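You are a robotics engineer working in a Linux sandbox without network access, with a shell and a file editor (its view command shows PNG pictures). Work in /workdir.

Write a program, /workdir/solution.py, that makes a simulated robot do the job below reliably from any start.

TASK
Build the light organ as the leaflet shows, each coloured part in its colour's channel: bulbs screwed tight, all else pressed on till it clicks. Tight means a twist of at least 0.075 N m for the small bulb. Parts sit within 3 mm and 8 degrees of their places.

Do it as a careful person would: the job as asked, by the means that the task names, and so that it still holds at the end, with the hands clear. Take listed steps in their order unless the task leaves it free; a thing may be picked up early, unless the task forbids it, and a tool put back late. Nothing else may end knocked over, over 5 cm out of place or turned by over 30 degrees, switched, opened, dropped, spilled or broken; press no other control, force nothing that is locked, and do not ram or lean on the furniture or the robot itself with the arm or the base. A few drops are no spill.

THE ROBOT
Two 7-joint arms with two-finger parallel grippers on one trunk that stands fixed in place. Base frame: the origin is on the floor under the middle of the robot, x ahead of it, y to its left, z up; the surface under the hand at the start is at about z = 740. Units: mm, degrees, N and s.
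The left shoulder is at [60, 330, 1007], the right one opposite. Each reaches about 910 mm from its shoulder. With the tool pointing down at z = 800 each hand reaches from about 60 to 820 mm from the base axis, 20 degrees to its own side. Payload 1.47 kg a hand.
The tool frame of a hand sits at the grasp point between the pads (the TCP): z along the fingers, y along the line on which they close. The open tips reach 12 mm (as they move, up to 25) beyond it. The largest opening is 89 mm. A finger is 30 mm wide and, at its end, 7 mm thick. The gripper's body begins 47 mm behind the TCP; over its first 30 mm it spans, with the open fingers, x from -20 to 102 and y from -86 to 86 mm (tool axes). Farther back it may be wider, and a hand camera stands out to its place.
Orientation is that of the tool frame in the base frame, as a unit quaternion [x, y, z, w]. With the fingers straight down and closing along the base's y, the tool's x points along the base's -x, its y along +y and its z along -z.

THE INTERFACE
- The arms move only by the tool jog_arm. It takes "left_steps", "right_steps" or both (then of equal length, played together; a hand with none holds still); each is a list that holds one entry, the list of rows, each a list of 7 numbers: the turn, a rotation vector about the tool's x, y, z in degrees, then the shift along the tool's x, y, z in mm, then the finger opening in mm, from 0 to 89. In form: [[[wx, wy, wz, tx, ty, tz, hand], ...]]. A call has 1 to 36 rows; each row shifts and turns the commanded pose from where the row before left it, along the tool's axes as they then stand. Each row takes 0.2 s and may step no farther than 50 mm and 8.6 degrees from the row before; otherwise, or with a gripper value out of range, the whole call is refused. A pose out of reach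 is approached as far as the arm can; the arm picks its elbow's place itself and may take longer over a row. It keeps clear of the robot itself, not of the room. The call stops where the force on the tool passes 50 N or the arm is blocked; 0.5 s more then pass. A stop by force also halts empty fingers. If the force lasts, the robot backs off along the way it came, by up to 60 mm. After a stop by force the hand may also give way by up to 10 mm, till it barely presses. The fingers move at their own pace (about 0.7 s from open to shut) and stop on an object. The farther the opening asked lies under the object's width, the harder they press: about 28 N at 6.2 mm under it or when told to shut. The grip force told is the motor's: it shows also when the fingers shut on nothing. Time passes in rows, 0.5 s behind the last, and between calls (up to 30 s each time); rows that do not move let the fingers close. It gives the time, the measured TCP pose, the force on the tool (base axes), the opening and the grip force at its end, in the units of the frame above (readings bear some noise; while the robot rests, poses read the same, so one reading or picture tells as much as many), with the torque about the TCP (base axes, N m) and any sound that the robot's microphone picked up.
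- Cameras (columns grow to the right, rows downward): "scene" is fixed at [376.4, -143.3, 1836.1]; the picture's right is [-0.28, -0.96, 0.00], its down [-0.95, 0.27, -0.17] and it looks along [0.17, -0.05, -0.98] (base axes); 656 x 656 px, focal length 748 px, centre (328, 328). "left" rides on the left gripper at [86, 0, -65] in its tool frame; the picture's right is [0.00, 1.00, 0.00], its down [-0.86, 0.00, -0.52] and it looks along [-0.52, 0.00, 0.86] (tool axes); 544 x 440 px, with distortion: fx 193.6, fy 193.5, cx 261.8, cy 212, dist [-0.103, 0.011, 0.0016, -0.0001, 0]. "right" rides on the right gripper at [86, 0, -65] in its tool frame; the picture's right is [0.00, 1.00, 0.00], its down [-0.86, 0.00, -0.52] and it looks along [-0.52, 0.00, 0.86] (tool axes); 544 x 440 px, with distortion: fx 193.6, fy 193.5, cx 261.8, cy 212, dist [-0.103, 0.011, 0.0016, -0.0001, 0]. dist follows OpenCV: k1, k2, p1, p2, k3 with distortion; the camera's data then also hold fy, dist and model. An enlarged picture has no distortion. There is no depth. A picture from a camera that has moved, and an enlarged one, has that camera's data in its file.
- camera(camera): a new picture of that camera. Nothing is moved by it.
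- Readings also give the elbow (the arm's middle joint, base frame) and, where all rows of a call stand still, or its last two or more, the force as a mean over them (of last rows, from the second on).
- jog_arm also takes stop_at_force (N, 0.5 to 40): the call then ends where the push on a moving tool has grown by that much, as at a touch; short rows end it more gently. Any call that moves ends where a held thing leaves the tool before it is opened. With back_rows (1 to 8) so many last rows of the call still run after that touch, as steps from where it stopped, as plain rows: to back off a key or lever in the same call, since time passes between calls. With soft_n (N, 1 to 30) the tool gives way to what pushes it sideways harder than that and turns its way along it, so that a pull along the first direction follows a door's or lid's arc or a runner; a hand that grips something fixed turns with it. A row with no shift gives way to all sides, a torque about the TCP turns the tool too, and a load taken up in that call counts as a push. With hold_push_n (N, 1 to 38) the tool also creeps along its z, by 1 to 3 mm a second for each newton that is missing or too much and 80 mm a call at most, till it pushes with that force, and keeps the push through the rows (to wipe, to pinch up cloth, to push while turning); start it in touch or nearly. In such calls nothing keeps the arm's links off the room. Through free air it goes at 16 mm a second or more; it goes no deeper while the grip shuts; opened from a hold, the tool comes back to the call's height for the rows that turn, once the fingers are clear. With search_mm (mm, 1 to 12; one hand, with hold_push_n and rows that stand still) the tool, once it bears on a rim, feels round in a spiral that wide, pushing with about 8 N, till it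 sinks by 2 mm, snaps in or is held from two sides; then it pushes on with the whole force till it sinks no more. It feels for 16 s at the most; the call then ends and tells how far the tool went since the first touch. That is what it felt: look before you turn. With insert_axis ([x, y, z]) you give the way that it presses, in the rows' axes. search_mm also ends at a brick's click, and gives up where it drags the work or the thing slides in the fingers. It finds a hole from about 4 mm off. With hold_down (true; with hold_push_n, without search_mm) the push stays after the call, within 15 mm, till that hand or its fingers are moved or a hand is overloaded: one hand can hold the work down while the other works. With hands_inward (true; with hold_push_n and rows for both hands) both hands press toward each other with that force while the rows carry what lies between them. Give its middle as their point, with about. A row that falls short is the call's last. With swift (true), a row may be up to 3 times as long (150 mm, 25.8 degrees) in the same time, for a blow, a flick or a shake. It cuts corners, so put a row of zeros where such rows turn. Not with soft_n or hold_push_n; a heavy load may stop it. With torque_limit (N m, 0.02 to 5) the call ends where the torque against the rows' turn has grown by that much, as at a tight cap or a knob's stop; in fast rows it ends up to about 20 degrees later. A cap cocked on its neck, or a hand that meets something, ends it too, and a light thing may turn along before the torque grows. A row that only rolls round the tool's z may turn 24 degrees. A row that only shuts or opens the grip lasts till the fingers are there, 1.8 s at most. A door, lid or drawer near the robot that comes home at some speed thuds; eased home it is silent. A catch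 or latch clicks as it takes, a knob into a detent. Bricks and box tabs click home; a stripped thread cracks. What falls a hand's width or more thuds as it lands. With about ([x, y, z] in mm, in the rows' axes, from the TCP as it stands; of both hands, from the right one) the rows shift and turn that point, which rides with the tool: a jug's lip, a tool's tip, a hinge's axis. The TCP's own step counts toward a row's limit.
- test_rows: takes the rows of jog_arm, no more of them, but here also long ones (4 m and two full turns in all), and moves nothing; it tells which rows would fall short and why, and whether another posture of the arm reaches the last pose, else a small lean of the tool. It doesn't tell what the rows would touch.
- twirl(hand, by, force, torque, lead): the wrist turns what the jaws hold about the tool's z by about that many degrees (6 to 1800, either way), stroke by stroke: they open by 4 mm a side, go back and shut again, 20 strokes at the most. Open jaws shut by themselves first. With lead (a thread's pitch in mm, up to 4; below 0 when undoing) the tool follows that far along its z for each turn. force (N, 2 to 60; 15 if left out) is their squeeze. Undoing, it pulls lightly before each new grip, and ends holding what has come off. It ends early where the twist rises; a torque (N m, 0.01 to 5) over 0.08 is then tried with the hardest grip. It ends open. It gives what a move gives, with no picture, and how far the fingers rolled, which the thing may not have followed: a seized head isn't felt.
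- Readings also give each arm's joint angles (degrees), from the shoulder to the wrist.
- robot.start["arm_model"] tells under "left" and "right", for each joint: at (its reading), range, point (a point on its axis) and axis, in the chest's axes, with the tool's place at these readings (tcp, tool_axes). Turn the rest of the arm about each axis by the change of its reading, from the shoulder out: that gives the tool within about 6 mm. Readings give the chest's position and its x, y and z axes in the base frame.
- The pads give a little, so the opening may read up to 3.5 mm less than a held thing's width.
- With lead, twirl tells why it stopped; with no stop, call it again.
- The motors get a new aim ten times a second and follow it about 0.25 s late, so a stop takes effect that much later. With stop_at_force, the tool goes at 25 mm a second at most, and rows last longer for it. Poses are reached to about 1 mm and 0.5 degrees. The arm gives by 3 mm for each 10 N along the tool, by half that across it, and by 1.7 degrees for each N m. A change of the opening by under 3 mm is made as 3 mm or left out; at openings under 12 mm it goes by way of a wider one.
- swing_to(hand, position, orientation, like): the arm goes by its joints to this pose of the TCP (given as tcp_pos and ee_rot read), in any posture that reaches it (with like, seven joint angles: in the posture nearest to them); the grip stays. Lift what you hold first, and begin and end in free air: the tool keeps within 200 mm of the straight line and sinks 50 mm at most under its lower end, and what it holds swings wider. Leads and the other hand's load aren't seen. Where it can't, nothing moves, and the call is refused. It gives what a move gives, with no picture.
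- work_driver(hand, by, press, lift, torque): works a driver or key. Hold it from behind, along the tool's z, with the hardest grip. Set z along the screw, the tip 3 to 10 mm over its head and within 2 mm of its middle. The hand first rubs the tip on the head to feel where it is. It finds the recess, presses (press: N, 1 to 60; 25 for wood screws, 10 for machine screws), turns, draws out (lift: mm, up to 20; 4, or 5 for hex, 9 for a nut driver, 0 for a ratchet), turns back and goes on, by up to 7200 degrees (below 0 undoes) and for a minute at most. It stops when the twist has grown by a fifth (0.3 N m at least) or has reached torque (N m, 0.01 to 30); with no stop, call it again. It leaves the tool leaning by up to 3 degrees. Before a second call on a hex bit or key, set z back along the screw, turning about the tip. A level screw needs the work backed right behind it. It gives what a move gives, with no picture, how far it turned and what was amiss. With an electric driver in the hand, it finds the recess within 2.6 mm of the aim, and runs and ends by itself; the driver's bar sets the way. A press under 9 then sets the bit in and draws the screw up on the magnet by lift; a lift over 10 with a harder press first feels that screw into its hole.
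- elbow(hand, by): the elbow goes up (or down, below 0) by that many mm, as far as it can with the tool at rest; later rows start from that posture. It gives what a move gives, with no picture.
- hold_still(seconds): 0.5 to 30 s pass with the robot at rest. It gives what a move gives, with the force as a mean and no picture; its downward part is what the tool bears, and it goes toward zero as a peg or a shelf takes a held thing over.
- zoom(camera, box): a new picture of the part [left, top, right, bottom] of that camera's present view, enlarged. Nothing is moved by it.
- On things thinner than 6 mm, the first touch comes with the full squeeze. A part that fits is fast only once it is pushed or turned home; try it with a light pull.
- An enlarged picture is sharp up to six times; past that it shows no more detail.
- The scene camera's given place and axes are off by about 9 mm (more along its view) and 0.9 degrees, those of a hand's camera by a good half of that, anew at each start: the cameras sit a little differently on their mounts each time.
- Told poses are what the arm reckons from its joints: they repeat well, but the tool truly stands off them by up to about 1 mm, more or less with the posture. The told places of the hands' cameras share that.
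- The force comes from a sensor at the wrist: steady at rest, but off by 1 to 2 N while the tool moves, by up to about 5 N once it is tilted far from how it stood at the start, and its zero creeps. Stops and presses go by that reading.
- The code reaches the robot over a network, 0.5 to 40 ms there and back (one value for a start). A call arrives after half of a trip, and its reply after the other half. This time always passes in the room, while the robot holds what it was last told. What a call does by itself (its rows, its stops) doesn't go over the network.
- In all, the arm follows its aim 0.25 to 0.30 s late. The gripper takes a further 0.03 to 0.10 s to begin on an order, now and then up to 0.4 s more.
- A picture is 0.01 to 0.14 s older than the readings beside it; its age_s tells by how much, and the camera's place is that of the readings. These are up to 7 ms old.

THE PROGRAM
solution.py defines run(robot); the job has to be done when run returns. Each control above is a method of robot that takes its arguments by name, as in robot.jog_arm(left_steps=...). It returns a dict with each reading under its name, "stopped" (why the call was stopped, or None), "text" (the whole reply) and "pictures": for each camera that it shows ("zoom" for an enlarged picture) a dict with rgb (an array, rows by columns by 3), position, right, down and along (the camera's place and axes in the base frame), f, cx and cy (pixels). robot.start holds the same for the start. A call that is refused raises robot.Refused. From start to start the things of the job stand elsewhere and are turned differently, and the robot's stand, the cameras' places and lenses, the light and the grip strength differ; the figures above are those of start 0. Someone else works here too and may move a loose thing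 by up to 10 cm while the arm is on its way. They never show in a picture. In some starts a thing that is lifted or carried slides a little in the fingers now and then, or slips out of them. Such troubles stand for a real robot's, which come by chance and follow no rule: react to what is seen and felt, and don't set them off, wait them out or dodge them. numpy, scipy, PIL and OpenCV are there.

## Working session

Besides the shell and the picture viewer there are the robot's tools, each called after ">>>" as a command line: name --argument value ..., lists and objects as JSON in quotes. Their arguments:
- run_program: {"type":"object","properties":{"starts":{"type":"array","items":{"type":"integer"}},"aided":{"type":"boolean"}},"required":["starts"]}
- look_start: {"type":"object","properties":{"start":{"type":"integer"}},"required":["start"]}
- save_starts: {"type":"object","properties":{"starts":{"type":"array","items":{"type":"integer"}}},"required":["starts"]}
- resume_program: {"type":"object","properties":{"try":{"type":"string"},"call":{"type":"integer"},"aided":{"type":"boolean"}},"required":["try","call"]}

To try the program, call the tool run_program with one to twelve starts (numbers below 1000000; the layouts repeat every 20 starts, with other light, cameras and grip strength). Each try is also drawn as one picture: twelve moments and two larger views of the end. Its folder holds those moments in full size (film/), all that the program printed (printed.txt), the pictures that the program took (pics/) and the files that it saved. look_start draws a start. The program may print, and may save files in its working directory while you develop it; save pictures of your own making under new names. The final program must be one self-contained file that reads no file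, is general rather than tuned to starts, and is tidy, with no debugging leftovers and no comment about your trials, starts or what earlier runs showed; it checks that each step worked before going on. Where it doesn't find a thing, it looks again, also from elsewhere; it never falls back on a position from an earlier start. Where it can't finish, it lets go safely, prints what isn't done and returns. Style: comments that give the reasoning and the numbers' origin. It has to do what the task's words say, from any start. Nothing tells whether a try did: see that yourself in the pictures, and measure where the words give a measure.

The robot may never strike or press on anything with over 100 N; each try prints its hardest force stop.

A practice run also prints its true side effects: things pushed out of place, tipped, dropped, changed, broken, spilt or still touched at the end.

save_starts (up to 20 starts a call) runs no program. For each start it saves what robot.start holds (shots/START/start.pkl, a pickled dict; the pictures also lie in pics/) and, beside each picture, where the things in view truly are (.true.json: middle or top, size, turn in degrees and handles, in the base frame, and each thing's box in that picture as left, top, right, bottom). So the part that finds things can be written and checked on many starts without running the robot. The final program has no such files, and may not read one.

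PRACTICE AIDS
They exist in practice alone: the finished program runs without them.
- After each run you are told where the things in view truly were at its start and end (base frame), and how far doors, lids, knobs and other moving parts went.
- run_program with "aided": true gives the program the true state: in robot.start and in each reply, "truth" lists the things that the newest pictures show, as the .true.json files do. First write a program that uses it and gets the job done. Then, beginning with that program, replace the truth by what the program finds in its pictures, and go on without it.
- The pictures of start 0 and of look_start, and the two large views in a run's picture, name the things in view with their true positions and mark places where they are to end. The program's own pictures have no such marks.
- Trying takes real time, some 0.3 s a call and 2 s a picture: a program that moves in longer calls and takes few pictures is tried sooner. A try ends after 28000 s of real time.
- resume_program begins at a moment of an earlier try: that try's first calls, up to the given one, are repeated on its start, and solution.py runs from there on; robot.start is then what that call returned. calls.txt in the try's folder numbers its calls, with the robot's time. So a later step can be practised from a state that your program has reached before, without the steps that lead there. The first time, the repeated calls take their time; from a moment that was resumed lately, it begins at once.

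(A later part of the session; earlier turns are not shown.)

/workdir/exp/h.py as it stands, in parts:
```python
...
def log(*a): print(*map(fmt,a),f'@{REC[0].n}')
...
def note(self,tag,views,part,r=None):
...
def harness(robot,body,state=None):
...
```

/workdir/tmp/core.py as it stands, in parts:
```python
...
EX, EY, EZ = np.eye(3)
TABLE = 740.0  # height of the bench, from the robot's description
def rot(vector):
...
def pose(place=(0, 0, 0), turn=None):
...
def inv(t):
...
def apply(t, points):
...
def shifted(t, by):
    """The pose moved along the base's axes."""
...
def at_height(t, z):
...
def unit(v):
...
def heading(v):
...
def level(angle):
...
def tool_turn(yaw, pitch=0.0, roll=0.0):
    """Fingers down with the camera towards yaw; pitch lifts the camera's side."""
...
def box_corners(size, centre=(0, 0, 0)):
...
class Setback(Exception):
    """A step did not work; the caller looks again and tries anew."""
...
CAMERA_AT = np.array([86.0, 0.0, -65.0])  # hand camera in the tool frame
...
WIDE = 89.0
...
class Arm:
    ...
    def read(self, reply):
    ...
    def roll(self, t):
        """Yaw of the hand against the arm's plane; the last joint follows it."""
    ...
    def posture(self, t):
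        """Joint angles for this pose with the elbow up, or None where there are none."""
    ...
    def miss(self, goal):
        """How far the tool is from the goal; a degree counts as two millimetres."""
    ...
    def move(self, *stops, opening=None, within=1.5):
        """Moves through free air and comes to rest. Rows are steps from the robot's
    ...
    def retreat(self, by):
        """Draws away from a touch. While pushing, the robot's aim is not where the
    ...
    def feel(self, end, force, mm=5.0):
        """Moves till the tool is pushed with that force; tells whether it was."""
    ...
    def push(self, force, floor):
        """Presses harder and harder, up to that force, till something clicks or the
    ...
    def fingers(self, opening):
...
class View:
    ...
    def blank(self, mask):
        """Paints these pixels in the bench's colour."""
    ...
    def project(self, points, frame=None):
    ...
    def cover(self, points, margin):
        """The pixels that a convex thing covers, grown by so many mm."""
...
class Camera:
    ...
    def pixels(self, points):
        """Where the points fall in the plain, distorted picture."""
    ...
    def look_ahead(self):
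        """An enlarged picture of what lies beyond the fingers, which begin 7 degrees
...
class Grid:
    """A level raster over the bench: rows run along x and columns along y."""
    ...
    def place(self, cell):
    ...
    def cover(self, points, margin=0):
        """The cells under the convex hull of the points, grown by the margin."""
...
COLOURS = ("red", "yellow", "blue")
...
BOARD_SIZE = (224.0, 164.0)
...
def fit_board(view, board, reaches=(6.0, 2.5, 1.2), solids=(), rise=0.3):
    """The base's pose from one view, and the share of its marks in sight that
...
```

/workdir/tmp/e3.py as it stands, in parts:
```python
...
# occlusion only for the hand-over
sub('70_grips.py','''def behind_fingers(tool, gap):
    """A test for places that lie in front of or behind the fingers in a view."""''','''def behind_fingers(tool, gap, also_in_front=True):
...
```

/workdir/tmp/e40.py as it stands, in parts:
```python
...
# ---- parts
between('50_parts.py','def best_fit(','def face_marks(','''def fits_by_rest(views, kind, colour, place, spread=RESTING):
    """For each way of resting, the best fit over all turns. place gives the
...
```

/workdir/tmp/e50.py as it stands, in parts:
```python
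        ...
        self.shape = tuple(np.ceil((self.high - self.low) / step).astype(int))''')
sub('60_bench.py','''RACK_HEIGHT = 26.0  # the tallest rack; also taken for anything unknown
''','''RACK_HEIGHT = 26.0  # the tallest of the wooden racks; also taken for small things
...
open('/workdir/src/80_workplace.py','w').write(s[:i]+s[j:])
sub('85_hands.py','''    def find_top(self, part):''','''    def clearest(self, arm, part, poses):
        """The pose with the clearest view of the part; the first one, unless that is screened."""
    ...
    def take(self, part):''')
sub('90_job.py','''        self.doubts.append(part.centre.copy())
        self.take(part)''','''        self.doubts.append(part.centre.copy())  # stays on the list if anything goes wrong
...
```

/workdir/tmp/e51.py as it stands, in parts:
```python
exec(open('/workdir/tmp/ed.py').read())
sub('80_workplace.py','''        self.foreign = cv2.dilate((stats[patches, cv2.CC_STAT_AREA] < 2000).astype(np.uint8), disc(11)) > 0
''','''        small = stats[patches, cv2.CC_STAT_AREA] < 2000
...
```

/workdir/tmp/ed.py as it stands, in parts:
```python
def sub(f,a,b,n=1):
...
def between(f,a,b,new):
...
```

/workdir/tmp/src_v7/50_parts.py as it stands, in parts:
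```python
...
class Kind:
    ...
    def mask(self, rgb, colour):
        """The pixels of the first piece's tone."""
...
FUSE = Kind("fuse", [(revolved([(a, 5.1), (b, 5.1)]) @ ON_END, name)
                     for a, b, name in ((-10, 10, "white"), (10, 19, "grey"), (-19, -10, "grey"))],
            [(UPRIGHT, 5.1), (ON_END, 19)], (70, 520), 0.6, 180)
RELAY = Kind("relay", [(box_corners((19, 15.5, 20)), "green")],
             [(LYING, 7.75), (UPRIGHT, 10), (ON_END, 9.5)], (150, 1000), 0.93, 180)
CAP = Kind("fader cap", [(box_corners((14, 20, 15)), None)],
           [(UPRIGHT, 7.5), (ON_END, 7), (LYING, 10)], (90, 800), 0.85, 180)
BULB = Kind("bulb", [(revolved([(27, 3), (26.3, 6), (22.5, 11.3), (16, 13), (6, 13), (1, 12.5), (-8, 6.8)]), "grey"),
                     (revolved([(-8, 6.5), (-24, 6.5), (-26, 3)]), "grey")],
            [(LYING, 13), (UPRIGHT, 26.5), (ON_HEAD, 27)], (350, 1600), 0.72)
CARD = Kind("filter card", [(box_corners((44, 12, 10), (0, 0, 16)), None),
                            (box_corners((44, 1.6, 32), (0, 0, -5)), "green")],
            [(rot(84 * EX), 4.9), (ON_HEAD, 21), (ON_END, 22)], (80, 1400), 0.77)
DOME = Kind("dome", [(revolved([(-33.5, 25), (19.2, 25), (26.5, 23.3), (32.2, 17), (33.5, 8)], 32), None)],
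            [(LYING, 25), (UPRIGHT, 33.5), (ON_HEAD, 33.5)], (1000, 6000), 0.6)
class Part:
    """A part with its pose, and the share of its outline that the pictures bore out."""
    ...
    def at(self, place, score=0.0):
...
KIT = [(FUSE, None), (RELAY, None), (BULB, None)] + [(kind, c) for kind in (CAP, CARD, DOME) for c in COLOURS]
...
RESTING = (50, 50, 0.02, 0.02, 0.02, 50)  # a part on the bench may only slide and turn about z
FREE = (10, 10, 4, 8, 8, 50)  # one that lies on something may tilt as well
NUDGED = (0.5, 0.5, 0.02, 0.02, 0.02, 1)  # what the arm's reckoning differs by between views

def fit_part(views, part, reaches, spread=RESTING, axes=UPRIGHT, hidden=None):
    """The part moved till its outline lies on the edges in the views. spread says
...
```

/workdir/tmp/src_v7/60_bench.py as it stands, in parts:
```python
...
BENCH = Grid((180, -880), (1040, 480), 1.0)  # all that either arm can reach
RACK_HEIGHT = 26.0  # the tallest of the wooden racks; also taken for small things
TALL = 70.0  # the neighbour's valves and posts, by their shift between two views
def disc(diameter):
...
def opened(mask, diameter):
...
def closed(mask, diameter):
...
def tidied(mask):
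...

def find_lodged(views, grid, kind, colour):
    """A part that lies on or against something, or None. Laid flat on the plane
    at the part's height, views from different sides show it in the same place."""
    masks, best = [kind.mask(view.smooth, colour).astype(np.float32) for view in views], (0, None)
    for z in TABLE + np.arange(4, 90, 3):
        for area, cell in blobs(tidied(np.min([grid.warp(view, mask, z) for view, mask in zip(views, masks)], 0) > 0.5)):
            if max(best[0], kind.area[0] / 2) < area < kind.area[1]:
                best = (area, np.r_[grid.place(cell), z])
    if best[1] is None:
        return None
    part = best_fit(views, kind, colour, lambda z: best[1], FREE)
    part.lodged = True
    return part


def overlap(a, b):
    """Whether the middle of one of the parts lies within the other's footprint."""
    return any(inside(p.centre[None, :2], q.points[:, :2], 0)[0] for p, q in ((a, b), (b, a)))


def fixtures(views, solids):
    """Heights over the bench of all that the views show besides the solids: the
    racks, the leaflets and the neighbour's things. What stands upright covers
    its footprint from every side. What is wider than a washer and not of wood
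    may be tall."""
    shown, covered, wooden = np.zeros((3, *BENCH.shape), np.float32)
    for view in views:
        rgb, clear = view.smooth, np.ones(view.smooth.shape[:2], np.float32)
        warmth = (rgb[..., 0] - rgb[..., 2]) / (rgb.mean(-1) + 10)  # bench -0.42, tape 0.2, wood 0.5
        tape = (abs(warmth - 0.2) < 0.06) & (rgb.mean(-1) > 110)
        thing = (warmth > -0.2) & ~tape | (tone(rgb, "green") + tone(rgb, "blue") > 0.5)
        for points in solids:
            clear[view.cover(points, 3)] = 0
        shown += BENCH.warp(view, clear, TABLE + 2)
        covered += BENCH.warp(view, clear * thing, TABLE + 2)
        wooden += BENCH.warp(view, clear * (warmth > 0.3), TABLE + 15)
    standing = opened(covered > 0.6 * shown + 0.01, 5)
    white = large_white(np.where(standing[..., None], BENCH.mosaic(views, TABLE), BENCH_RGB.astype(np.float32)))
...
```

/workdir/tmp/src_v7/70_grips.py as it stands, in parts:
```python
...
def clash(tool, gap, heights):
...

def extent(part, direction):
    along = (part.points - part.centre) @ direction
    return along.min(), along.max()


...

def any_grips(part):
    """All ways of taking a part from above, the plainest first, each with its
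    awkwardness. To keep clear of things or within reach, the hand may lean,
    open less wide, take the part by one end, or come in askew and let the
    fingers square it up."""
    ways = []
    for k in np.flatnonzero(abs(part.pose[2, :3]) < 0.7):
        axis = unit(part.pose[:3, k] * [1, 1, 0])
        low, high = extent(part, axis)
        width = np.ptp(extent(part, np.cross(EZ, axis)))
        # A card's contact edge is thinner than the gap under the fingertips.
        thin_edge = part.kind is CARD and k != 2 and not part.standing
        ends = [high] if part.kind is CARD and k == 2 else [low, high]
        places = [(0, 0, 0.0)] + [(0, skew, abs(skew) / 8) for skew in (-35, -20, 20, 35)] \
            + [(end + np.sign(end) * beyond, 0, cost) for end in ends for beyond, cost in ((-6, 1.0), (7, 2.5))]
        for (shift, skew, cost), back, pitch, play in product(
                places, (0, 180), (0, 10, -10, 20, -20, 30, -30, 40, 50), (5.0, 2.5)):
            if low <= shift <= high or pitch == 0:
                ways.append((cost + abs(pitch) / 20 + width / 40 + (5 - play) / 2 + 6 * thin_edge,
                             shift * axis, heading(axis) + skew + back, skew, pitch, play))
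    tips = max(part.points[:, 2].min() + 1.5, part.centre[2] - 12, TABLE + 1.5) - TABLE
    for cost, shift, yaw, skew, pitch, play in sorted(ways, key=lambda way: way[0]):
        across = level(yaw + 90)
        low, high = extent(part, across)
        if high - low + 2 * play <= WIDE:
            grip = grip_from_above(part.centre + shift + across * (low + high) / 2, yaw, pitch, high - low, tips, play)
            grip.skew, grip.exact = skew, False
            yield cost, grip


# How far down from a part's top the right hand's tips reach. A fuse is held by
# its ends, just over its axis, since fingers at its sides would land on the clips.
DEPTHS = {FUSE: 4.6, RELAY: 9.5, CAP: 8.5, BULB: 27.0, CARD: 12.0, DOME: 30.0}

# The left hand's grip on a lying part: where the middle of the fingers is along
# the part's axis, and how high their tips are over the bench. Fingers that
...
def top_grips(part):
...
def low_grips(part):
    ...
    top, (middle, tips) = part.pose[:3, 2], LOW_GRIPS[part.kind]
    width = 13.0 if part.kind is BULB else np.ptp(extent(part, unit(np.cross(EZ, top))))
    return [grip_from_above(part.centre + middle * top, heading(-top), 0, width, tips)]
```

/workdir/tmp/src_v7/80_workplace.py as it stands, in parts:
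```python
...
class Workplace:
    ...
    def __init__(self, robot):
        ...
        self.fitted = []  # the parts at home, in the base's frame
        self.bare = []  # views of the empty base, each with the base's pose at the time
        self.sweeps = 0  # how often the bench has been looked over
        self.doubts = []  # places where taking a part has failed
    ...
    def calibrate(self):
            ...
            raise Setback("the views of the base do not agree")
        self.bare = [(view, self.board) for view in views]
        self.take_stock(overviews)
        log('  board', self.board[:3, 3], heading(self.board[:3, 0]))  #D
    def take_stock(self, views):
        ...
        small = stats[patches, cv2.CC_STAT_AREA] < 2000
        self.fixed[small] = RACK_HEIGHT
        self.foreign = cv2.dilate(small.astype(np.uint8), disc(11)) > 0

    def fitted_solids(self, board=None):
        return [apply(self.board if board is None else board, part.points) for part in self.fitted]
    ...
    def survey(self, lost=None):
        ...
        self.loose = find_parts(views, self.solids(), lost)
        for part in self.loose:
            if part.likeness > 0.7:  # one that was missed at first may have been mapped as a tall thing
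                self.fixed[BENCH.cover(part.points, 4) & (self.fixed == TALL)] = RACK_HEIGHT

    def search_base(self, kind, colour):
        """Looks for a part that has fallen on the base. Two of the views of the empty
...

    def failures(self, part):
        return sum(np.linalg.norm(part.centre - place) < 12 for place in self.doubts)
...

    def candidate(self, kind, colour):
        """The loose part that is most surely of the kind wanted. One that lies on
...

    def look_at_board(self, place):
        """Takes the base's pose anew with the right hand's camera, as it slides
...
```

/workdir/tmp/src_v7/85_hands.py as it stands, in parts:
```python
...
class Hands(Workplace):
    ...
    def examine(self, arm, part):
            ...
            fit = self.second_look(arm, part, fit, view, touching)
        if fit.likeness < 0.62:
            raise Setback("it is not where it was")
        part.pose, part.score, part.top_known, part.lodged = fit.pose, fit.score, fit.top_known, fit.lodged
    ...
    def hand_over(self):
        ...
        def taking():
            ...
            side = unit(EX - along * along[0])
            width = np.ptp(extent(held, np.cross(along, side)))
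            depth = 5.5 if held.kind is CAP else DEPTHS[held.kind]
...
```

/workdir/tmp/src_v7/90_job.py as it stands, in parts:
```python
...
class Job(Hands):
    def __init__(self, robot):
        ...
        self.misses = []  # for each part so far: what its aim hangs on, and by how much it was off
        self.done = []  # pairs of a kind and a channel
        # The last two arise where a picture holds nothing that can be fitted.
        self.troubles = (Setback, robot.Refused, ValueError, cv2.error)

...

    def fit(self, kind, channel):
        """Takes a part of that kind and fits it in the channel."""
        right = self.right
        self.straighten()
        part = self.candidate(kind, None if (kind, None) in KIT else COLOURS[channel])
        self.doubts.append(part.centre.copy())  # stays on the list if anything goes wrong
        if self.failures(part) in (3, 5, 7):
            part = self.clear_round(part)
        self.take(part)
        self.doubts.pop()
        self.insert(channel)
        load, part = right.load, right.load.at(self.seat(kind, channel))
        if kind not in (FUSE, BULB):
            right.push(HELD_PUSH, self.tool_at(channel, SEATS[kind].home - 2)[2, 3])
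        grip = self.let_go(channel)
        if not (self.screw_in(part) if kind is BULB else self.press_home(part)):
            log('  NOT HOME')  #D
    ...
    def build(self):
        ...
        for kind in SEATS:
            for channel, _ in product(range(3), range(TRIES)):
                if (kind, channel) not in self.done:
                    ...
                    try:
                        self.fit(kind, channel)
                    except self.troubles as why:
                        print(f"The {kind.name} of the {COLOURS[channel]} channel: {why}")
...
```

View /workdir/tmp/a.png

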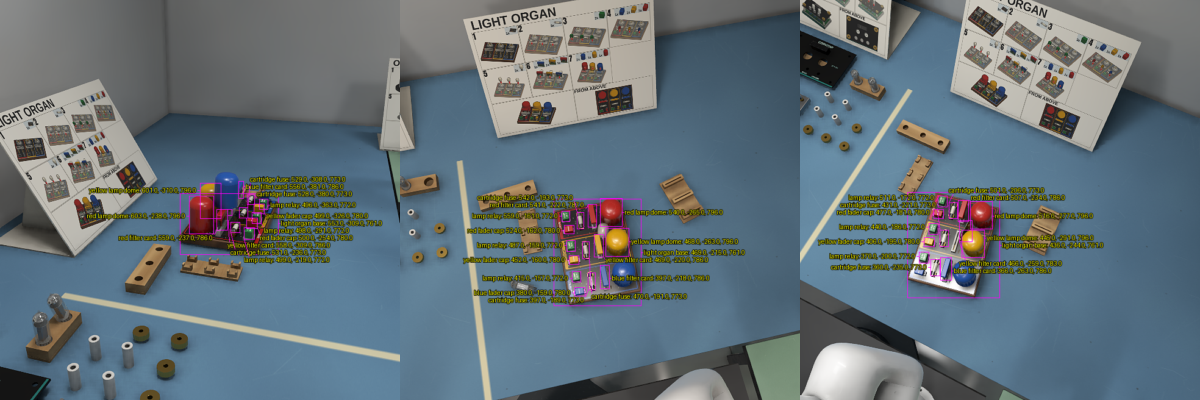

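```bash
cd /workdir && cat > tmp/e52.py <<'E'
exec(open('/workdir/tmp/ed.py').read())
# ---- workplace
sub('80_workplace.py','''        self.bare = []  # views of the empty base, each with the base's pose at the time
''','')
sub('80_workplace.py','''        self.bare = [(view, self.board) for view in views]
''','')
sub('80_workplace.py','''        for part in self.loose:
            if part.likeness > 0.7:  # one that was missed at first may have been mapped as a tall thing
                self.fixed[BENCH.cover(part.points, 4) & (self.fixed == TALL)] = RACK_HEIGHT
''','')
sub('80_workplace.py','''        self.fixed[small] = RACK_HEIGHT
''','''        self.fixed[small] = RACK_HEIGHT
        for part in self.loose:  # a doubtful one stays on the map, but within reach
            self.fixed[BENCH.cover(part.points, 8) & (self.fixed == TALL)] = RACK_HEIGHT
''')
between('80_workplace.py','    def search_base(self, kind, colour):','    def failures(','')
between('80_workplace.py','    def candidate(self, kind, colour):','    def look_at_board(','''    def barred(self, part):
        """Whether a find touches something tall: valves pass for bulbs, and the leaflet pictures every part."""
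        return (self.fixed[BENCH.cover(part.points, 4)] > RACK_HEIGHT).any()

    def seen(self, kind, colour):
        return [part for part in self.loose if (part.kind, part.colour) == (kind, colour) and not self.barred(part)]

    def candidate(self, kind, colour):
        """The loose part that is most surely of the kind wanted. One that lies on
        the base comes first, as it is in the way."""
        def rank(part):
            return self.trust(part) + 0.6 * part.lodged

        if max(map(rank, self.seen(kind, colour)), default=0) < 0.45:
            self.survey((kind, colour))
        log('  candidates', *[f'{p.centre[0]:.0f},{p.centre[1]:.0f}:{self.trust(p):.2f}{"L"*p.lodged}' for p in self.seen(kind, colour)])  #D
        if not self.seen(kind, colour):
            raise Setback("it is nowhere to be seen")
        return max(self.seen(kind, colour), key=rank)

''')
sub('85_hands.py','''        if fit.likeness < 0.62:
''','''        if fit.likeness < 0.62 or self.barred(fit):
''')
# ---- lodged parts
between('60_bench.py','def find_lodged(','def overlap(','''def find_lodged(views, grid, kind, colour):
    """A part that lies on or against something, or None. Laid flat on the plane
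    at the part's height, views from different sides show it in the same place.
    From there it is fitted in every way that it may be tilted."""
    masks, best = [kind.mask(view.smooth, colour).astype(np.float32) for view in views], (0, None)
    for z in TABLE + np.arange(4, 130, 3):
        votes = np.mean([grid.warp(view, mask, z) for view, mask in zip(views, masks)], 0)
        _, patches, stats, middles = cv2.connectedComponentsWithStats(tidied(votes > 0.6).astype(np.uint8))
        weights = np.bincount(patches.ravel(), votes.ravel() ** 4)
        for area, weight, cell in zip(stats[1:, cv2.CC_STAT_AREA], weights[1:], middles[1:]):
            if kind.area[0] / 2 < area < kind.area[1] and weight > best[0]:
                best = (weight, np.r_[grid.place(cell), z])
    if best[1] is None:
        return None
    rough, spins = [], (0, 45, 90) if kind in (FUSE, RELAY, CAP, CARD) else (0,)
    for yaw, tilt, spin in product(range(0, 360, 30), range(0, 181 if kind.symmetry == 360 else 91, 30), spins):
        turn = rot(yaw * EZ) @ rot(tilt * EX) @ rot(spin * EZ)
        guess = Part(kind, colour, pose(best[1] - turn @ kind.pieces[0][0].mean(0), turn))
        rough.append(fit_part(views, guess, (kind.radius / 3, kind.radius / 5), FREE))
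    rough.sort(key=lambda part: part.score)
    part = max((fit_part(views, part, (4, 3, 2, 1.5), FREE) for part in rough[-12:]), key=lambda part: part.support)
    part.lodged = True
    return part


def changed(view, board, before, board_before):
    """The pixels in which a view of the base differs from an earlier one from the same side."""
    corners = box_corners((*BOARD_SIZE, 0))[::2]
    warp = cv2.getPerspectiveTransform(before.project(apply(board_before, corners)).astype(np.float32),
                                       view.project(apply(board, corners)).astype(np.float32))
    old = cv2.warpPerspective(before.smooth, warp, view.rgb.shape[1::-1], borderMode=cv2.BORDER_REPLICATE)
    # Shadows darken by up to a third, and edges shift by a few pixels.
    same = (view.smooth < cv2.dilate(old, disc(5)) + 25) & (view.smooth > cv2.erode(old, disc(5)) / 1.5 - 10)
    return closed(opened(~same.all(-1), 3), 15)


''')
sub('50_parts.py','FREE = (10, 10, 4, 8, 8, 50)','FREE = (10, 10, 6, 15, 15, 50)')
# ---- grips
between('70_grips.py','def any_grips(part):','# How far down from','''def any_grips(part):
    """All ways of taking a part from above, the plainest first, each with its
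    awkwardness. To keep clear of things or within reach, the hand may lean,
    open less wide, take the part by one end, or come in askew and let the
    fingers square it up. One that is lodged may be taken by its upper half."""
    middle = apply(part.pose, part.kind.pieces[0][0].mean(0))[2]
    deep = max(part.points[:, 2].min() + 1.5, part.centre[2] - 12, TABLE + 1.5)
    depths = [(deep, part.points, 0.0)] + [(z, part.points[part.points[:, 2] > z - 2], cost) for z, cost
                                           in ((middle - 2.5, 1.0), (middle + 0.5, 2.0)) if part.lodged and z > deep + 1]
    ways = []
    for k, (tips, points, shallow) in product(np.flatnonzero(abs(part.pose[2, :3]) < 0.7), depths):
        axis = unit(part.pose[:3, k] * [1, 1, 0])
        low, high = extent(points - part.centre, axis)
        centre = (low + high) / 2 if shallow else 0
        width = np.ptp(extent(points, np.cross(EZ, axis)))
        # A card's contact edge is thinner than the gap under the fingertips.
        thin_edge = part.kind is CARD and k != 2 and not part.standing
        ends = [high] if part.kind is CARD and k == 2 else [low, high]
        places = [(centre, skew, abs(skew) / 8) for skew in (0, -35, -20, 20, 35)] \\
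            + [(end + np.sign(end - centre) * beyond, 0, cost) for end in ends for beyond, cost in ((-6, 1.0), (7, 2.5))]
        for (shift, skew, cost), back, pitch, play in product(
                places, (0, 180), (0, 10, -10, 20, -20, 30, -30, 40, 50), (5.0, 2.5)):
            if low <= shift <= high or pitch == 0:
                ways.append((cost + shallow + abs(pitch) / 20 + width / 40 + (5 - play) / 2 + 6 * thin_edge,
                             points, tips - TABLE, shift * axis, heading(axis) + skew + back, skew, pitch, play))
    for cost, points, tips, shift, yaw, skew, pitch, play in sorted(ways, key=lambda way: way[0]):
        across = level(yaw + 90)
        low, high = extent(points - part.centre, across)
        if high - low + 2 * play <= WIDE:
            grip = grip_from_above(part.centre + shift + across * (low + high) / 2, yaw, pitch, high - low, tips, play)
            grip.skew, grip.exact = skew, False
            yield cost, grip


''')
sub('70_grips.py','''def extent(part, direction):
    along = (part.points - part.centre) @ direction
''','''def extent(points, direction):
    along = points @ direction
''')
sub('70_grips.py','np.ptp(extent(part, unit(np.cross(EZ, top))))','np.ptp(part.points @ unit(np.cross(EZ, top)))')
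sub('70_grips.py','np.ptp(extent(points, np.cross(EZ, axis)))','np.ptp(points @ np.cross(EZ, axis))')
sub('85_hands.py','np.ptp(extent(held, np.cross(along, side)))','np.ptp(held.points @ np.cross(along, side))')
# ---- job
sub('90_job.py','''        self.done = []  # pairs of a kind and a channel
''','''        self.done = []  # pairs of a kind and a channel
        self.before = []  # earlier views of the base, each with the base's pose and how many parts were on it
''')
sub('90_job.py','''    def fit(self, kind, channel):
        """Takes a part of that kind and fits it in the channel."""
        right = self.right
        self.straighten()
        part = self.candidate(kind, None if (kind, None) in KIT else COLOURS[channel])
        self.doubts.append(part.centre.copy())  # stays on the list if anything goes wrong
        if self.failures(part) in (3, 5, 7):
            part = self.clear_round(part)
        self.take(part)
        self.doubts.pop()
        self.insert(channel)
        load, part = right.load, right.load.at(self.seat(kind, channel))
        if kind not in (FUSE, BULB):
            right.push(HELD_PUSH, self.tool_at(channel, SEATS[kind].home - 2)[2, 3])
        grip = self.let_go(channel)
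''','''    def view_base(self, tool):
        """The right camera's view from that pose, with the base's pose in it and the share of its outlines seen."""
        self.make_way(self.right)
        self.travel(self.right, tool)
        view = self.cameras[self.right].look_ahead()
        return view, *fit_board(view, self.board, solids=self.fitted_solids())

    def memorise_base(self):
        """Views the base from 300 mm, from above and from over either end, so that
        what falls on it later can be told from what was there. Seen from the ends,
        its rows of parts do not hide each other."""
        right, across = self.right, self.board[:3, 1]

        def tool(yaw, lean):
            turn = rot(lean * across) @ tool_turn(yaw, 14)
            return pose(self.board[:3, 3] + 300 * rot(lean * across) @ EZ - turn @ CAMERA_AT, turn)

        yaw = min(heading(across), heading(-across), key=lambda yaw: abs(right.roll(tool(yaw, 0))))
        leans = [lean for lean in range(-48, 49, 12) if self.reachable(right, tool(yaw, lean), right.gap, 0)]
        views = [self.view_base(tool(yaw, lean)) for lean in sorted(sorted(leans, key=abs)[:5])[::2]]
        log('  memo', leans, *[share for _, _, share in views])  #D
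        views = [(view, board, len(self.fitted)) for view, board, share in views if share > 0.45]
        if len(views) > 1:
            self.before = views

    def search_base(self, kind, colour, channel):
        """Looks for a part that has fallen on the base and adds it to the loose ones.
        All that is as it was, or has been fitted since, is blanked in the pictures."""
        views = []
        for before, board_before, count in self.before:
            tool = self.board @ inv(board_before) @ before.tool
            if self.reachable(self.right, tool, self.right.gap, 0):
                view, board, _ = self.view_base(tool)
                dump(self, kind, colour, channel, view, board, before, board_before, count)  #D
                keep = changed(view, board, before, board_before)
                for points in self.fitted_solids(board)[count:]:
                    keep &= ~view.cover(points, 1.5)
                view.blank(~(keep & view.cover(apply(board, box_corners((*BOARD_SIZE, 90), 23 * EZ)), 25)))
                views.append(view)
        if len(views) < 2:
            return
        part = find_lodged(views, Grid(self.board[:2, 3] - 150, self.board[:2, 3] + 150, 1.0), kind, colour)
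        mouth = at_height(self.seat(kind, channel), self.board[2, 3] + SEATS[kind].mouth)
        seated = fit_part(views, Part(kind, colour, mouth), (3, 2, 1.5), SEATED)
        log('  base', part and (round(part.score, 2), round(part.support)), part and apply(inv(mouth), part.centre), 'seated', seated.score, seated.support, apply(inv(mouth), seated.centre))  #D
        if part and self.in_seat(seated, channel) and seated.support > 0.6 * part.support:
            part, seated.lodged, seated.top_known = seated, True, True
        note(self, "base", views[1:2], part or Part(kind, colour, self.board), 50 if part else 130)  #D
        if part and part.score > 0.3 and apply(inv(self.board), part.centre)[2] > 0 and not any(
                other.kind is kind and np.linalg.norm(apply(self.board, other.centre) - part.centre) < 6 for other in self.fitted):
            self.loose = [other for other in self.loose if not overlap(part, other)] + [part]

    def in_seat(self, part, channel):
        """Whether the part stands in the mouth of that seat, not on its rim."""
        seat, off = SEATS[part.kind], inv(self.seat(part.kind, channel)) @ part.pose
        return np.linalg.norm(off[:2, 3]) < 2.5 and off[2, 2] > 0.98 \\
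            and -3 < off[2, 3] < (seat.mouth + seat.rim) / 2 - seat.home

    def reach_round(self, part, channel):
        """Brings the open fingers round a part that has fallen straight into its seat.
        Gives the load and the grip, as if they had just let go of it."""
        right, kind, heights = self.right, part.kind, self.heights(part)

        def best_grip():
            part.pose = at_height(self.seat(kind, channel), part.centre[2])
            return min(top_grips(part), key=lambda g: clash(g.tool, g.opening, heights) + abs(right.roll(g.tool)) / 10)

        self.travel(right, shifted(best_grip().tool, HOVER * EZ), best_grip().opening)
        self.look_at_board(part.centre)
        grip = best_grip()
        self.travel(right, shifted(grip.tool, HOVER * EZ), grip.opening)
        if right.feel(grip.tool, 4):
            if right.miss(grip.tool) > 3:
                raise Setback("the fingers met something on their way down")
            right.retreat(EZ)
        right.clicked = False
        self.loose.remove(part)
        return part.at(inv(right.pose) @ part.pose), grip

    def fit(self, kind, channel, again):
        """Takes a part of that kind and fits it in the channel."""
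        right, colour = self.right, None if (kind, None) in KIT else COLOURS[channel]
        self.straighten()
        due = 1 if colour else len(self.missing([kind]))
        if self.before and (again or sum(self.trust(part) > 0.6 for part in self.seen(kind, colour)) < due):
            self.search_base(kind, colour, channel)
        else:
            self.memorise_base()
        part = self.candidate(kind, colour)
        self.doubts.append(part.centre.copy())  # stays on the list if anything goes wrong
        if self.in_seat(part, channel) and self.failures(part) != 2:
            log('  IN SEAT')  #D
            load, grip = self.reach_round(part, channel)
        else:
            self.take(self.clear_round(part) if self.failures(part) in (3, 5, 7) else part)
            self.doubts.pop()
            self.insert(channel)
            if kind not in (FUSE, BULB):
                right.push(HELD_PUSH, self.tool_at(channel, SEATS[kind].home - 2)[2, 3])
            load, grip = right.load, self.let_go(channel)
        part = load.at(self.seat(kind, channel))
''')
sub('90_job.py','for channel, _ in product(range(3), range(TRIES)):','for channel, attempt in product(range(3), range(TRIES)):')
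sub('90_job.py','self.fit(kind, channel)\n','self.fit(kind, channel, attempt > 0)\n')
sub('50_parts.py','NUDGED = ','SEATED = (1.5, 1.5, 4, 2, 2, 2)  # one that stands in the mouth of its seat\nNUDGED = ')
E
python3 tmp/e52.py && cat >> exp/h.py <<'E'
def dump(self,kind,colour,channel,view,board,before,board_before,count):
    b=io.BytesIO()
    def small(v): return dict(png=cv2.imencode('.png',np.clip(v.rgb*0.8,0,255).round().astype(np.uint8))[1],frame=v.frame,f=v.f,middle=v.middle,tool=v.tool)
    pickle.dump(dict(kind=kind.name,colour=colour,channel=channel,view=small(view),board=board,before=small(before),board_before=board_before,count=count,
        own=self.board,fitted=[(p.kind.name,p.colour,p.pose) for p in self.fitted],truth=REC[0].truth),open(f'base{REC[0].n:04d}.pkl','wb'))
E
cat > exp/drop2.py <<'E'
rng=np.random.default_rng()
BUDGET={(k,c):int(rng.random()<0.67) for k in SEATS for c in range(3)}
TRIES=5
_approach=Job.approach
def approach(self,channel):
    R=self.right; kind=R.load.kind
    if BUDGET[kind,channel]<=0: return _approach(self,channel)
    BUDGET[kind,channel]-=1
    mode=rng.choice(['seat','base'],p=[.8,.2]); rim=SEATS[kind].rim; h=0
    self.make_way(R); t=self.tool_at(channel,rim+60); seat=self.seat(kind,channel)[:3,3]
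    if mode=='seat':
        self.travel(R,t); self.look_at_board(seat); h=rng.choice([5,15,15,35,60]); R.move(self.tool_at(channel,rim+h))
    if mode=='base':
        p=apply(self.board,[rng.uniform(-110,110),rng.uniform(-80,80),0]); self.travel(R,shifted(t,(p-seat)*[1,1,0]+(45 if kind in (CARD,DOME) else 15)*EZ))
    R.load=None; R.fingers(R.gap+10); R.fingers(0)
    raise Setback(f'INJECTED {mode} {h}')
Job.approach=approach
def run(robot):
    def body(job):
        job.calibrate()
        for kind in SEATS:
            for channel,attempt in product(range(3),range(TRIES)):
                if (kind,channel) not in job.done:
                    log(f'{kind.name} {channel}')
                    try: job.fit(kind,channel,attempt>0)
                    except job.troubles as why:
                        print(f"The {kind.name} {channel}: {why} @{REC[0].n}")
                        if not isinstance(why,Setback): traceback.print_exc(file=sys.stdout)
                        job.recover()
        job.finish()
        print('MISSING',[(k.name,c) for k,c in job.missing(SEATS)])
    harness(robot,body)
E
python3 build.py exp/h.py exp/drop2.py && grep -n "extent(" src/* && cat > tmp/t45.py <<'E'
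exec(open('/workdir/tmp/sw.py').read())
for run in ('026_start1010','026_start1012','026_start1017','026_start1018','031_start26','031_start27','031_start20'):
    n=min(int(re.findall(r'state(\d+)',f)[0]) for f in glob.glob(f'/workdir/runs/{run}/state*.z')); job=state(run,n)
    job.view_base=lambda t:(print('  ',t[:3,3].round(),job.right.posture(t).round()),job.board,1); job.before=[]
    print(run,job.board[:2,3],heading(job.board[:3,0])); job.memorise_base()
    p=job.loose[3]; t0=time.time(); a=job.any_grip(p,job.arms); p.lodged=True; b=job.any_grip(p,job.arms); print('   grips',time.time()-t0,a[1].width,b[1].width)
E
python3 tmp/t45.py
```

```text
src/70_grips.py:49:def extent(points, direction):
src/70_grips.py:95:        low, high = extent(points - part.centre, axis)
src/70_grips.py:110:        low, high = extent(points - part.centre, across)
026_start1010 [ 577.4  -239.52] -89.84470274520676
   [ 509. -152.  959.] [ 33.   3.   0. 117. -31.  64.  45.]
   [ 510. -240.  978.] [ 12. -12.   0. 132.  -4.  46.  15.]
   [ 510. -328.  959.] [-10. -10.   0. 134.  34.  51. -28.]
  memo [-48, -36, -24, -12, 0, 12, 24, 36, 48] 1 1 1 @0
   grips 0.12503933906555176 19.000016068562118 19.000016068562118
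026_start1012 [ 506.79 -289.2 ] 176.94109729078306
   [ 591. -362.  959.] [ -9.  35.   0.  68.  12. 101. -93.]
   [ 503. -357.  978.] [ -10.   -4.    0.  120.   15.   66. -103.]
   [ 415. -352.  959.] [ -11.  -37.    0.  159.   27.   40. -119.]
  memo [-24, -12, 0, 12, 24] 1 1 1 @0
   grips 0.11919331550598145 15.500356740190803 15.500356740190803
026_start1017 [ 550.67 -210.63] -178.43284588493734
   [ 640. -276.  959.] [ -1.  53.   0.  40.  14. 112. -87.]
   [ 553. -278.  978.] [  0.   5.   0. 111.  15.  66. -98.]
   [ 465. -281.  959.] [   3.  -26.    0.  152.   26.   33. -111.]
  memo [-24, -12, 0, 12, 24, 36] 1 1 1 @0
   grips 0.24494600296020508 19.000362536078974 19.000362536078974
026_start1018 [ 373.77 -254.55] 82.06730667517598
   [ 295. -332.  959.] [-26. -64.   0. 168.  28.  71. -23.]
   [ 307. -245.  978.] [ 25. -57.   0. 161.  -8.  64.  36.]
   [ 319. -158.  959.] [ 51. -22.   0. 141. -25.  76.  65.]
  memo [-48, -36, -24, -12, 0, 12, 24, 36, 48] 1 1 1 @0
   grips 0.1134042739868164 19.000421371702647 19.000421371702647
031_start26 [ 577.3  -251.09] -0.12173111085771841
   [ 450. -319.  937.] [   2.  -31.    0.  163.   50.   17. -137.]
   [ 532. -319.  973.] [  -4.   -7.    0.  127.   19.   50. -107.]
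   [ 622. -319.  973.] [ -5.  29.   0.  76.  13.  88. -95.]
  memo [-36, -24, -12, 0, 12] 1 1 1 @0
   grips 0.11138319969177246 19.000040475205548 19.000040475205548
031_start27 [ 626.82 -213.06] -173.72994270798446
   [ 679. -275.  973.] [ -0.  49.   0.  43.  13. 101. -94.]
   [ 590. -285.  973.] [  -1.    4.    0.  114.   19.   53. -109.]
   [ 508. -294.  937.] [   4.  -16.    0.  151.   57.   18. -148.]
  memo [-12, 0, 12, 24, 36] 1 1 1 @0
   grips 0.11537599563598633 19.000516060303376 19.000516060303376
031_start20 [ 400.63 -248.74] -162.26791609583927
   [ 464. -157.  959.] [29. 16.  0. 97. -9. 93. 99.]
   [ 380. -184.  978.] [ 33. -21.   0. 136. -14.  69. 111.]
   [ 296. -211.  959.] [ 44. -61.   0. 169. -27.  60. 131.]
  memo [-36, -24, -12, 0, 12, 24] 1 1 1 @0
   grips 0.16422629356384277 20.00031422585495 20.00031422585495
```

```bash
cd /workdir && wc -l src/* solution.py && cat exp/drop2.py && cat exp/h.py
```

```text
    12 src/00_doc.py
   112 src/10_geometry.py
   236 src/20_arms.py
   169 src/30_views.py
   164 src/40_board.py
   231 src/50_parts.py
   181 src/60_bench.py
   147 src/70_grips.py
   227 src/80_workplace.py
   340 src/85_hands.py
   405 src/90_job.py
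  2325 solution.py
  4549 total
rng=np.random.default_rng()
BUDGET={(k,c):int(rng.random()<0.67) for k in SEATS for c in range(3)}
TRIES=5
_approach=Job.approach
def approach(self,channel):
    R=self.right; kind=R.load.kind
    if BUDGET[kind,channel]<=0: return _approach(self,channel)
    BUDGET[kind,channel]-=1
    mode=rng.choice(['seat','base'],p=[.8,.2]); rim=SEATS[kind].rim; h=0
    self.make_way(R); t=self.tool_at(channel,rim+60); seat=self.seat(kind,channel)[:3,3]
    if mode=='seat':
        self.travel(R,t); self.look_at_board(seat); h=rng.choice([5,15,15,35,60]); R.move(self.tool_at(channel,rim+h))
    if mode=='base':
        p=apply(self.board,[rng.uniform(-110,110),rng.uniform(-80,80),0]); self.travel(R,shifted(t,(p-seat)*[1,1,0]+(45 if kind in (CARD,DOME) else 15)*EZ))
    R.load=None; R.fingers(R.gap+10); R.fingers(0)
    raise Setback(f'INJECTED {mode} {h}')
Job.approach=approach
def run(robot):
    def body(job):
        job.calibrate()
        for kind in SEATS:
            for channel,attempt in product(range(3),range(TRIES)):
                if (kind,channel) not in job.done:
                    log(f'{kind.name} {channel}')
                    try: job.fit(kind,channel,attempt>0)
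                    except job.troubles as why:
                        print(f"The {kind.name} {channel}: {why} @{REC[0].n}")
                        if not isinstance(why,Setback): traceback.print_exc(file=sys.stdout)
                        job.recover()
        job.finish()
        print('MISSING',[(k.name,c) for k,c in job.missing(SEATS)])
    harness(robot,body)
import pickle,time,sys,traceback,re,zlib,io,os
class Rec:
    def __init__(s,robot): s.r=robot; s.start=robot.start; s.Refused=robot.Refused; s.n=0; s.truth=None; s.t=0; s.seen={}
    def __getattr__(s,n):
        def f(**k):
            r=getattr(s.r,n)(**k); s.n+=1; s.t=r.get('time',s.t)
            if 'truth' in r:
                s.truth=r['truth']
                for t in (s.truth['things'] if isinstance(s.truth,dict) else s.truth): s.seen[(t['name'],tuple(t['centre']))]=t
            st=r.get('stopped')
            if st and not any(x in st for x in ('as much as was asked','it sank and','twist at the wrist')): print(f"  [{s.n} {n} t={s.t}]",st[:200])
            if r.get('heard') and 'snap' not in str(r['heard']): print(f"  [{s.n} heard]",r['heard'])
            return r
        return f
NOTES=[]; REC=[None]
def fmt(x):
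    if isinstance(x,(float,np.floating)): return f'{x:.2f}'.rstrip('0').rstrip('.')
    if isinstance(x,np.ndarray): return '['+' '.join(f'{v:.1f}' for v in x.ravel())+']'
    return str(x)
def log(*a): print(*map(fmt,a),f'@{REC[0].n}')
def dev_draw(v,part,n=300,r=None):
    p=v.project(part.centre); k=(r or part.kind.radius*1.2+12)/v.mm_per_pixel(part.centre)
    u=np.linspace(-k,k,n); P=np.stack(np.meshgrid(u,u),-1)+p
    im=cv2.remap(v.rgb,P[...,0].astype(np.float32),P[...,1].astype(np.float32),cv2.INTER_CUBIC)*1.2
    for pts,_ in part.kind.pieces:
        pl,px,nn=outline(v,apply(part.pose,pts),part.kind.radius/8)
        for q in (px-p+k)/(2*k)*(n-1): cv2.circle(im,(int(round(q[0])),int(round(q[1]))),1,(255,0,255),-1)
    return im
def note(self,tag,views,part,r=None):
    for v in views:
        im=dev_draw(v,part,r=r); cv2.putText(im,f"{REC[0].n} {tag} {v.camera.name[0]} {part.score:.2f}",(2,14),0,0.5,(255,255,255))
        cv2.imwrite(f'n{REC[0].n:04d}.jpg',np.clip(im,0,255).astype(np.uint8)[...,::-1])
        NOTES.append(dict(tag=tag,n=REC[0].n,score=part.score,cam=v.camera.name,rgb=cv2.imencode('.jpg',np.clip(v.rgb,0,255).astype(np.uint8),[cv2.IMWRITE_JPEG_QUALITY,97,cv2.IMWRITE_JPEG_SAMPLING_FACTOR,0x111111])[1],frame=v.frame,f=v.f,middle=v.middle,tool=v.tool,kind=part.kind.name,colour=part.colour,pose=part.pose,
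            tools={a.name:(a.pose,a.gap) for a in self.arms},board=self.board,truth=REC[0].truth))
def where(self,tag,ch):
    R=self.right; p=inv(self.seat(R.load.kind,ch))@R.pose@R.load.pose
    log('  ',tag,p[:2,3],self.load_height(),R.force-R.free_force)
class Pk(pickle.Pickler):
    def persistent_id(s,o):
        if isinstance(o,Kind): return ('K',o.name)
        if isinstance(o,Rec): return ('R',)
        if isinstance(o,type) and globals().get(o.__name__) is o and o.__name__!='Rotation': return ('C',o.__name__)
class Up(pickle.Unpickler):
    def find_class(s,m,n):
        return getattr(REC[0],'Refused',RuntimeError) if n.endswith('Refused') else super().find_class(m,n)
    def persistent_load(s,p):
        return {k.name:k for k in SEATS}[p[1]] if p[0]=='K' else REC[0] if p[0]=='R' else globals()[p[1]]
def checkpoint(self,tag):
    log(tag,f't={REC[0].t}'); b=io.BytesIO(); Pk(b).dump(self); open(f'state{REC[0].n}.z','wb').write(zlib.compress(b.getvalue(),1))
def harness(robot,body,state=None):
    out=sys.stdout; sys.stdout=open('log.txt','w',1); np.set_printoptions(suppress=True,precision=2,linewidth=200)
    REC[0]=Rec(robot)
    try:
        if state:
            job=Up(io.BytesIO(zlib.decompress(open(state,'rb').read()))).load(); REC[0].n=int(re.findall(r'state(\d+)',state)[0])
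        else: job=Job(REC[0])
        body(job)
    except Exception: traceback.print_exc(file=sys.stdout)
    log('END',f't={REC[0].t}')
    pickle.dump(NOTES,open('notes.pkl','wb')); sys.stdout=out
def dump(self,kind,colour,channel,view,board,before,board_before,count):
    b=io.BytesIO()
    def small(v): return dict(png=cv2.imencode('.png',np.clip(v.rgb*0.8,0,255).round().astype(np.uint8))[1],frame=v.frame,f=v.f,middle=v.middle,tool=v.tool)
    pickle.dump(dict(kind=kind.name,colour=colour,channel=channel,view=small(view),board=board,before=small(before),board_before=board_before,count=count,
        own=self.board,fitted=[(p.kind.name,p.colour,p.pose) for p in self.fitted],truth=REC[0].truth),open(f'base{REC[0].n:04d}.pkl','wb'))
```

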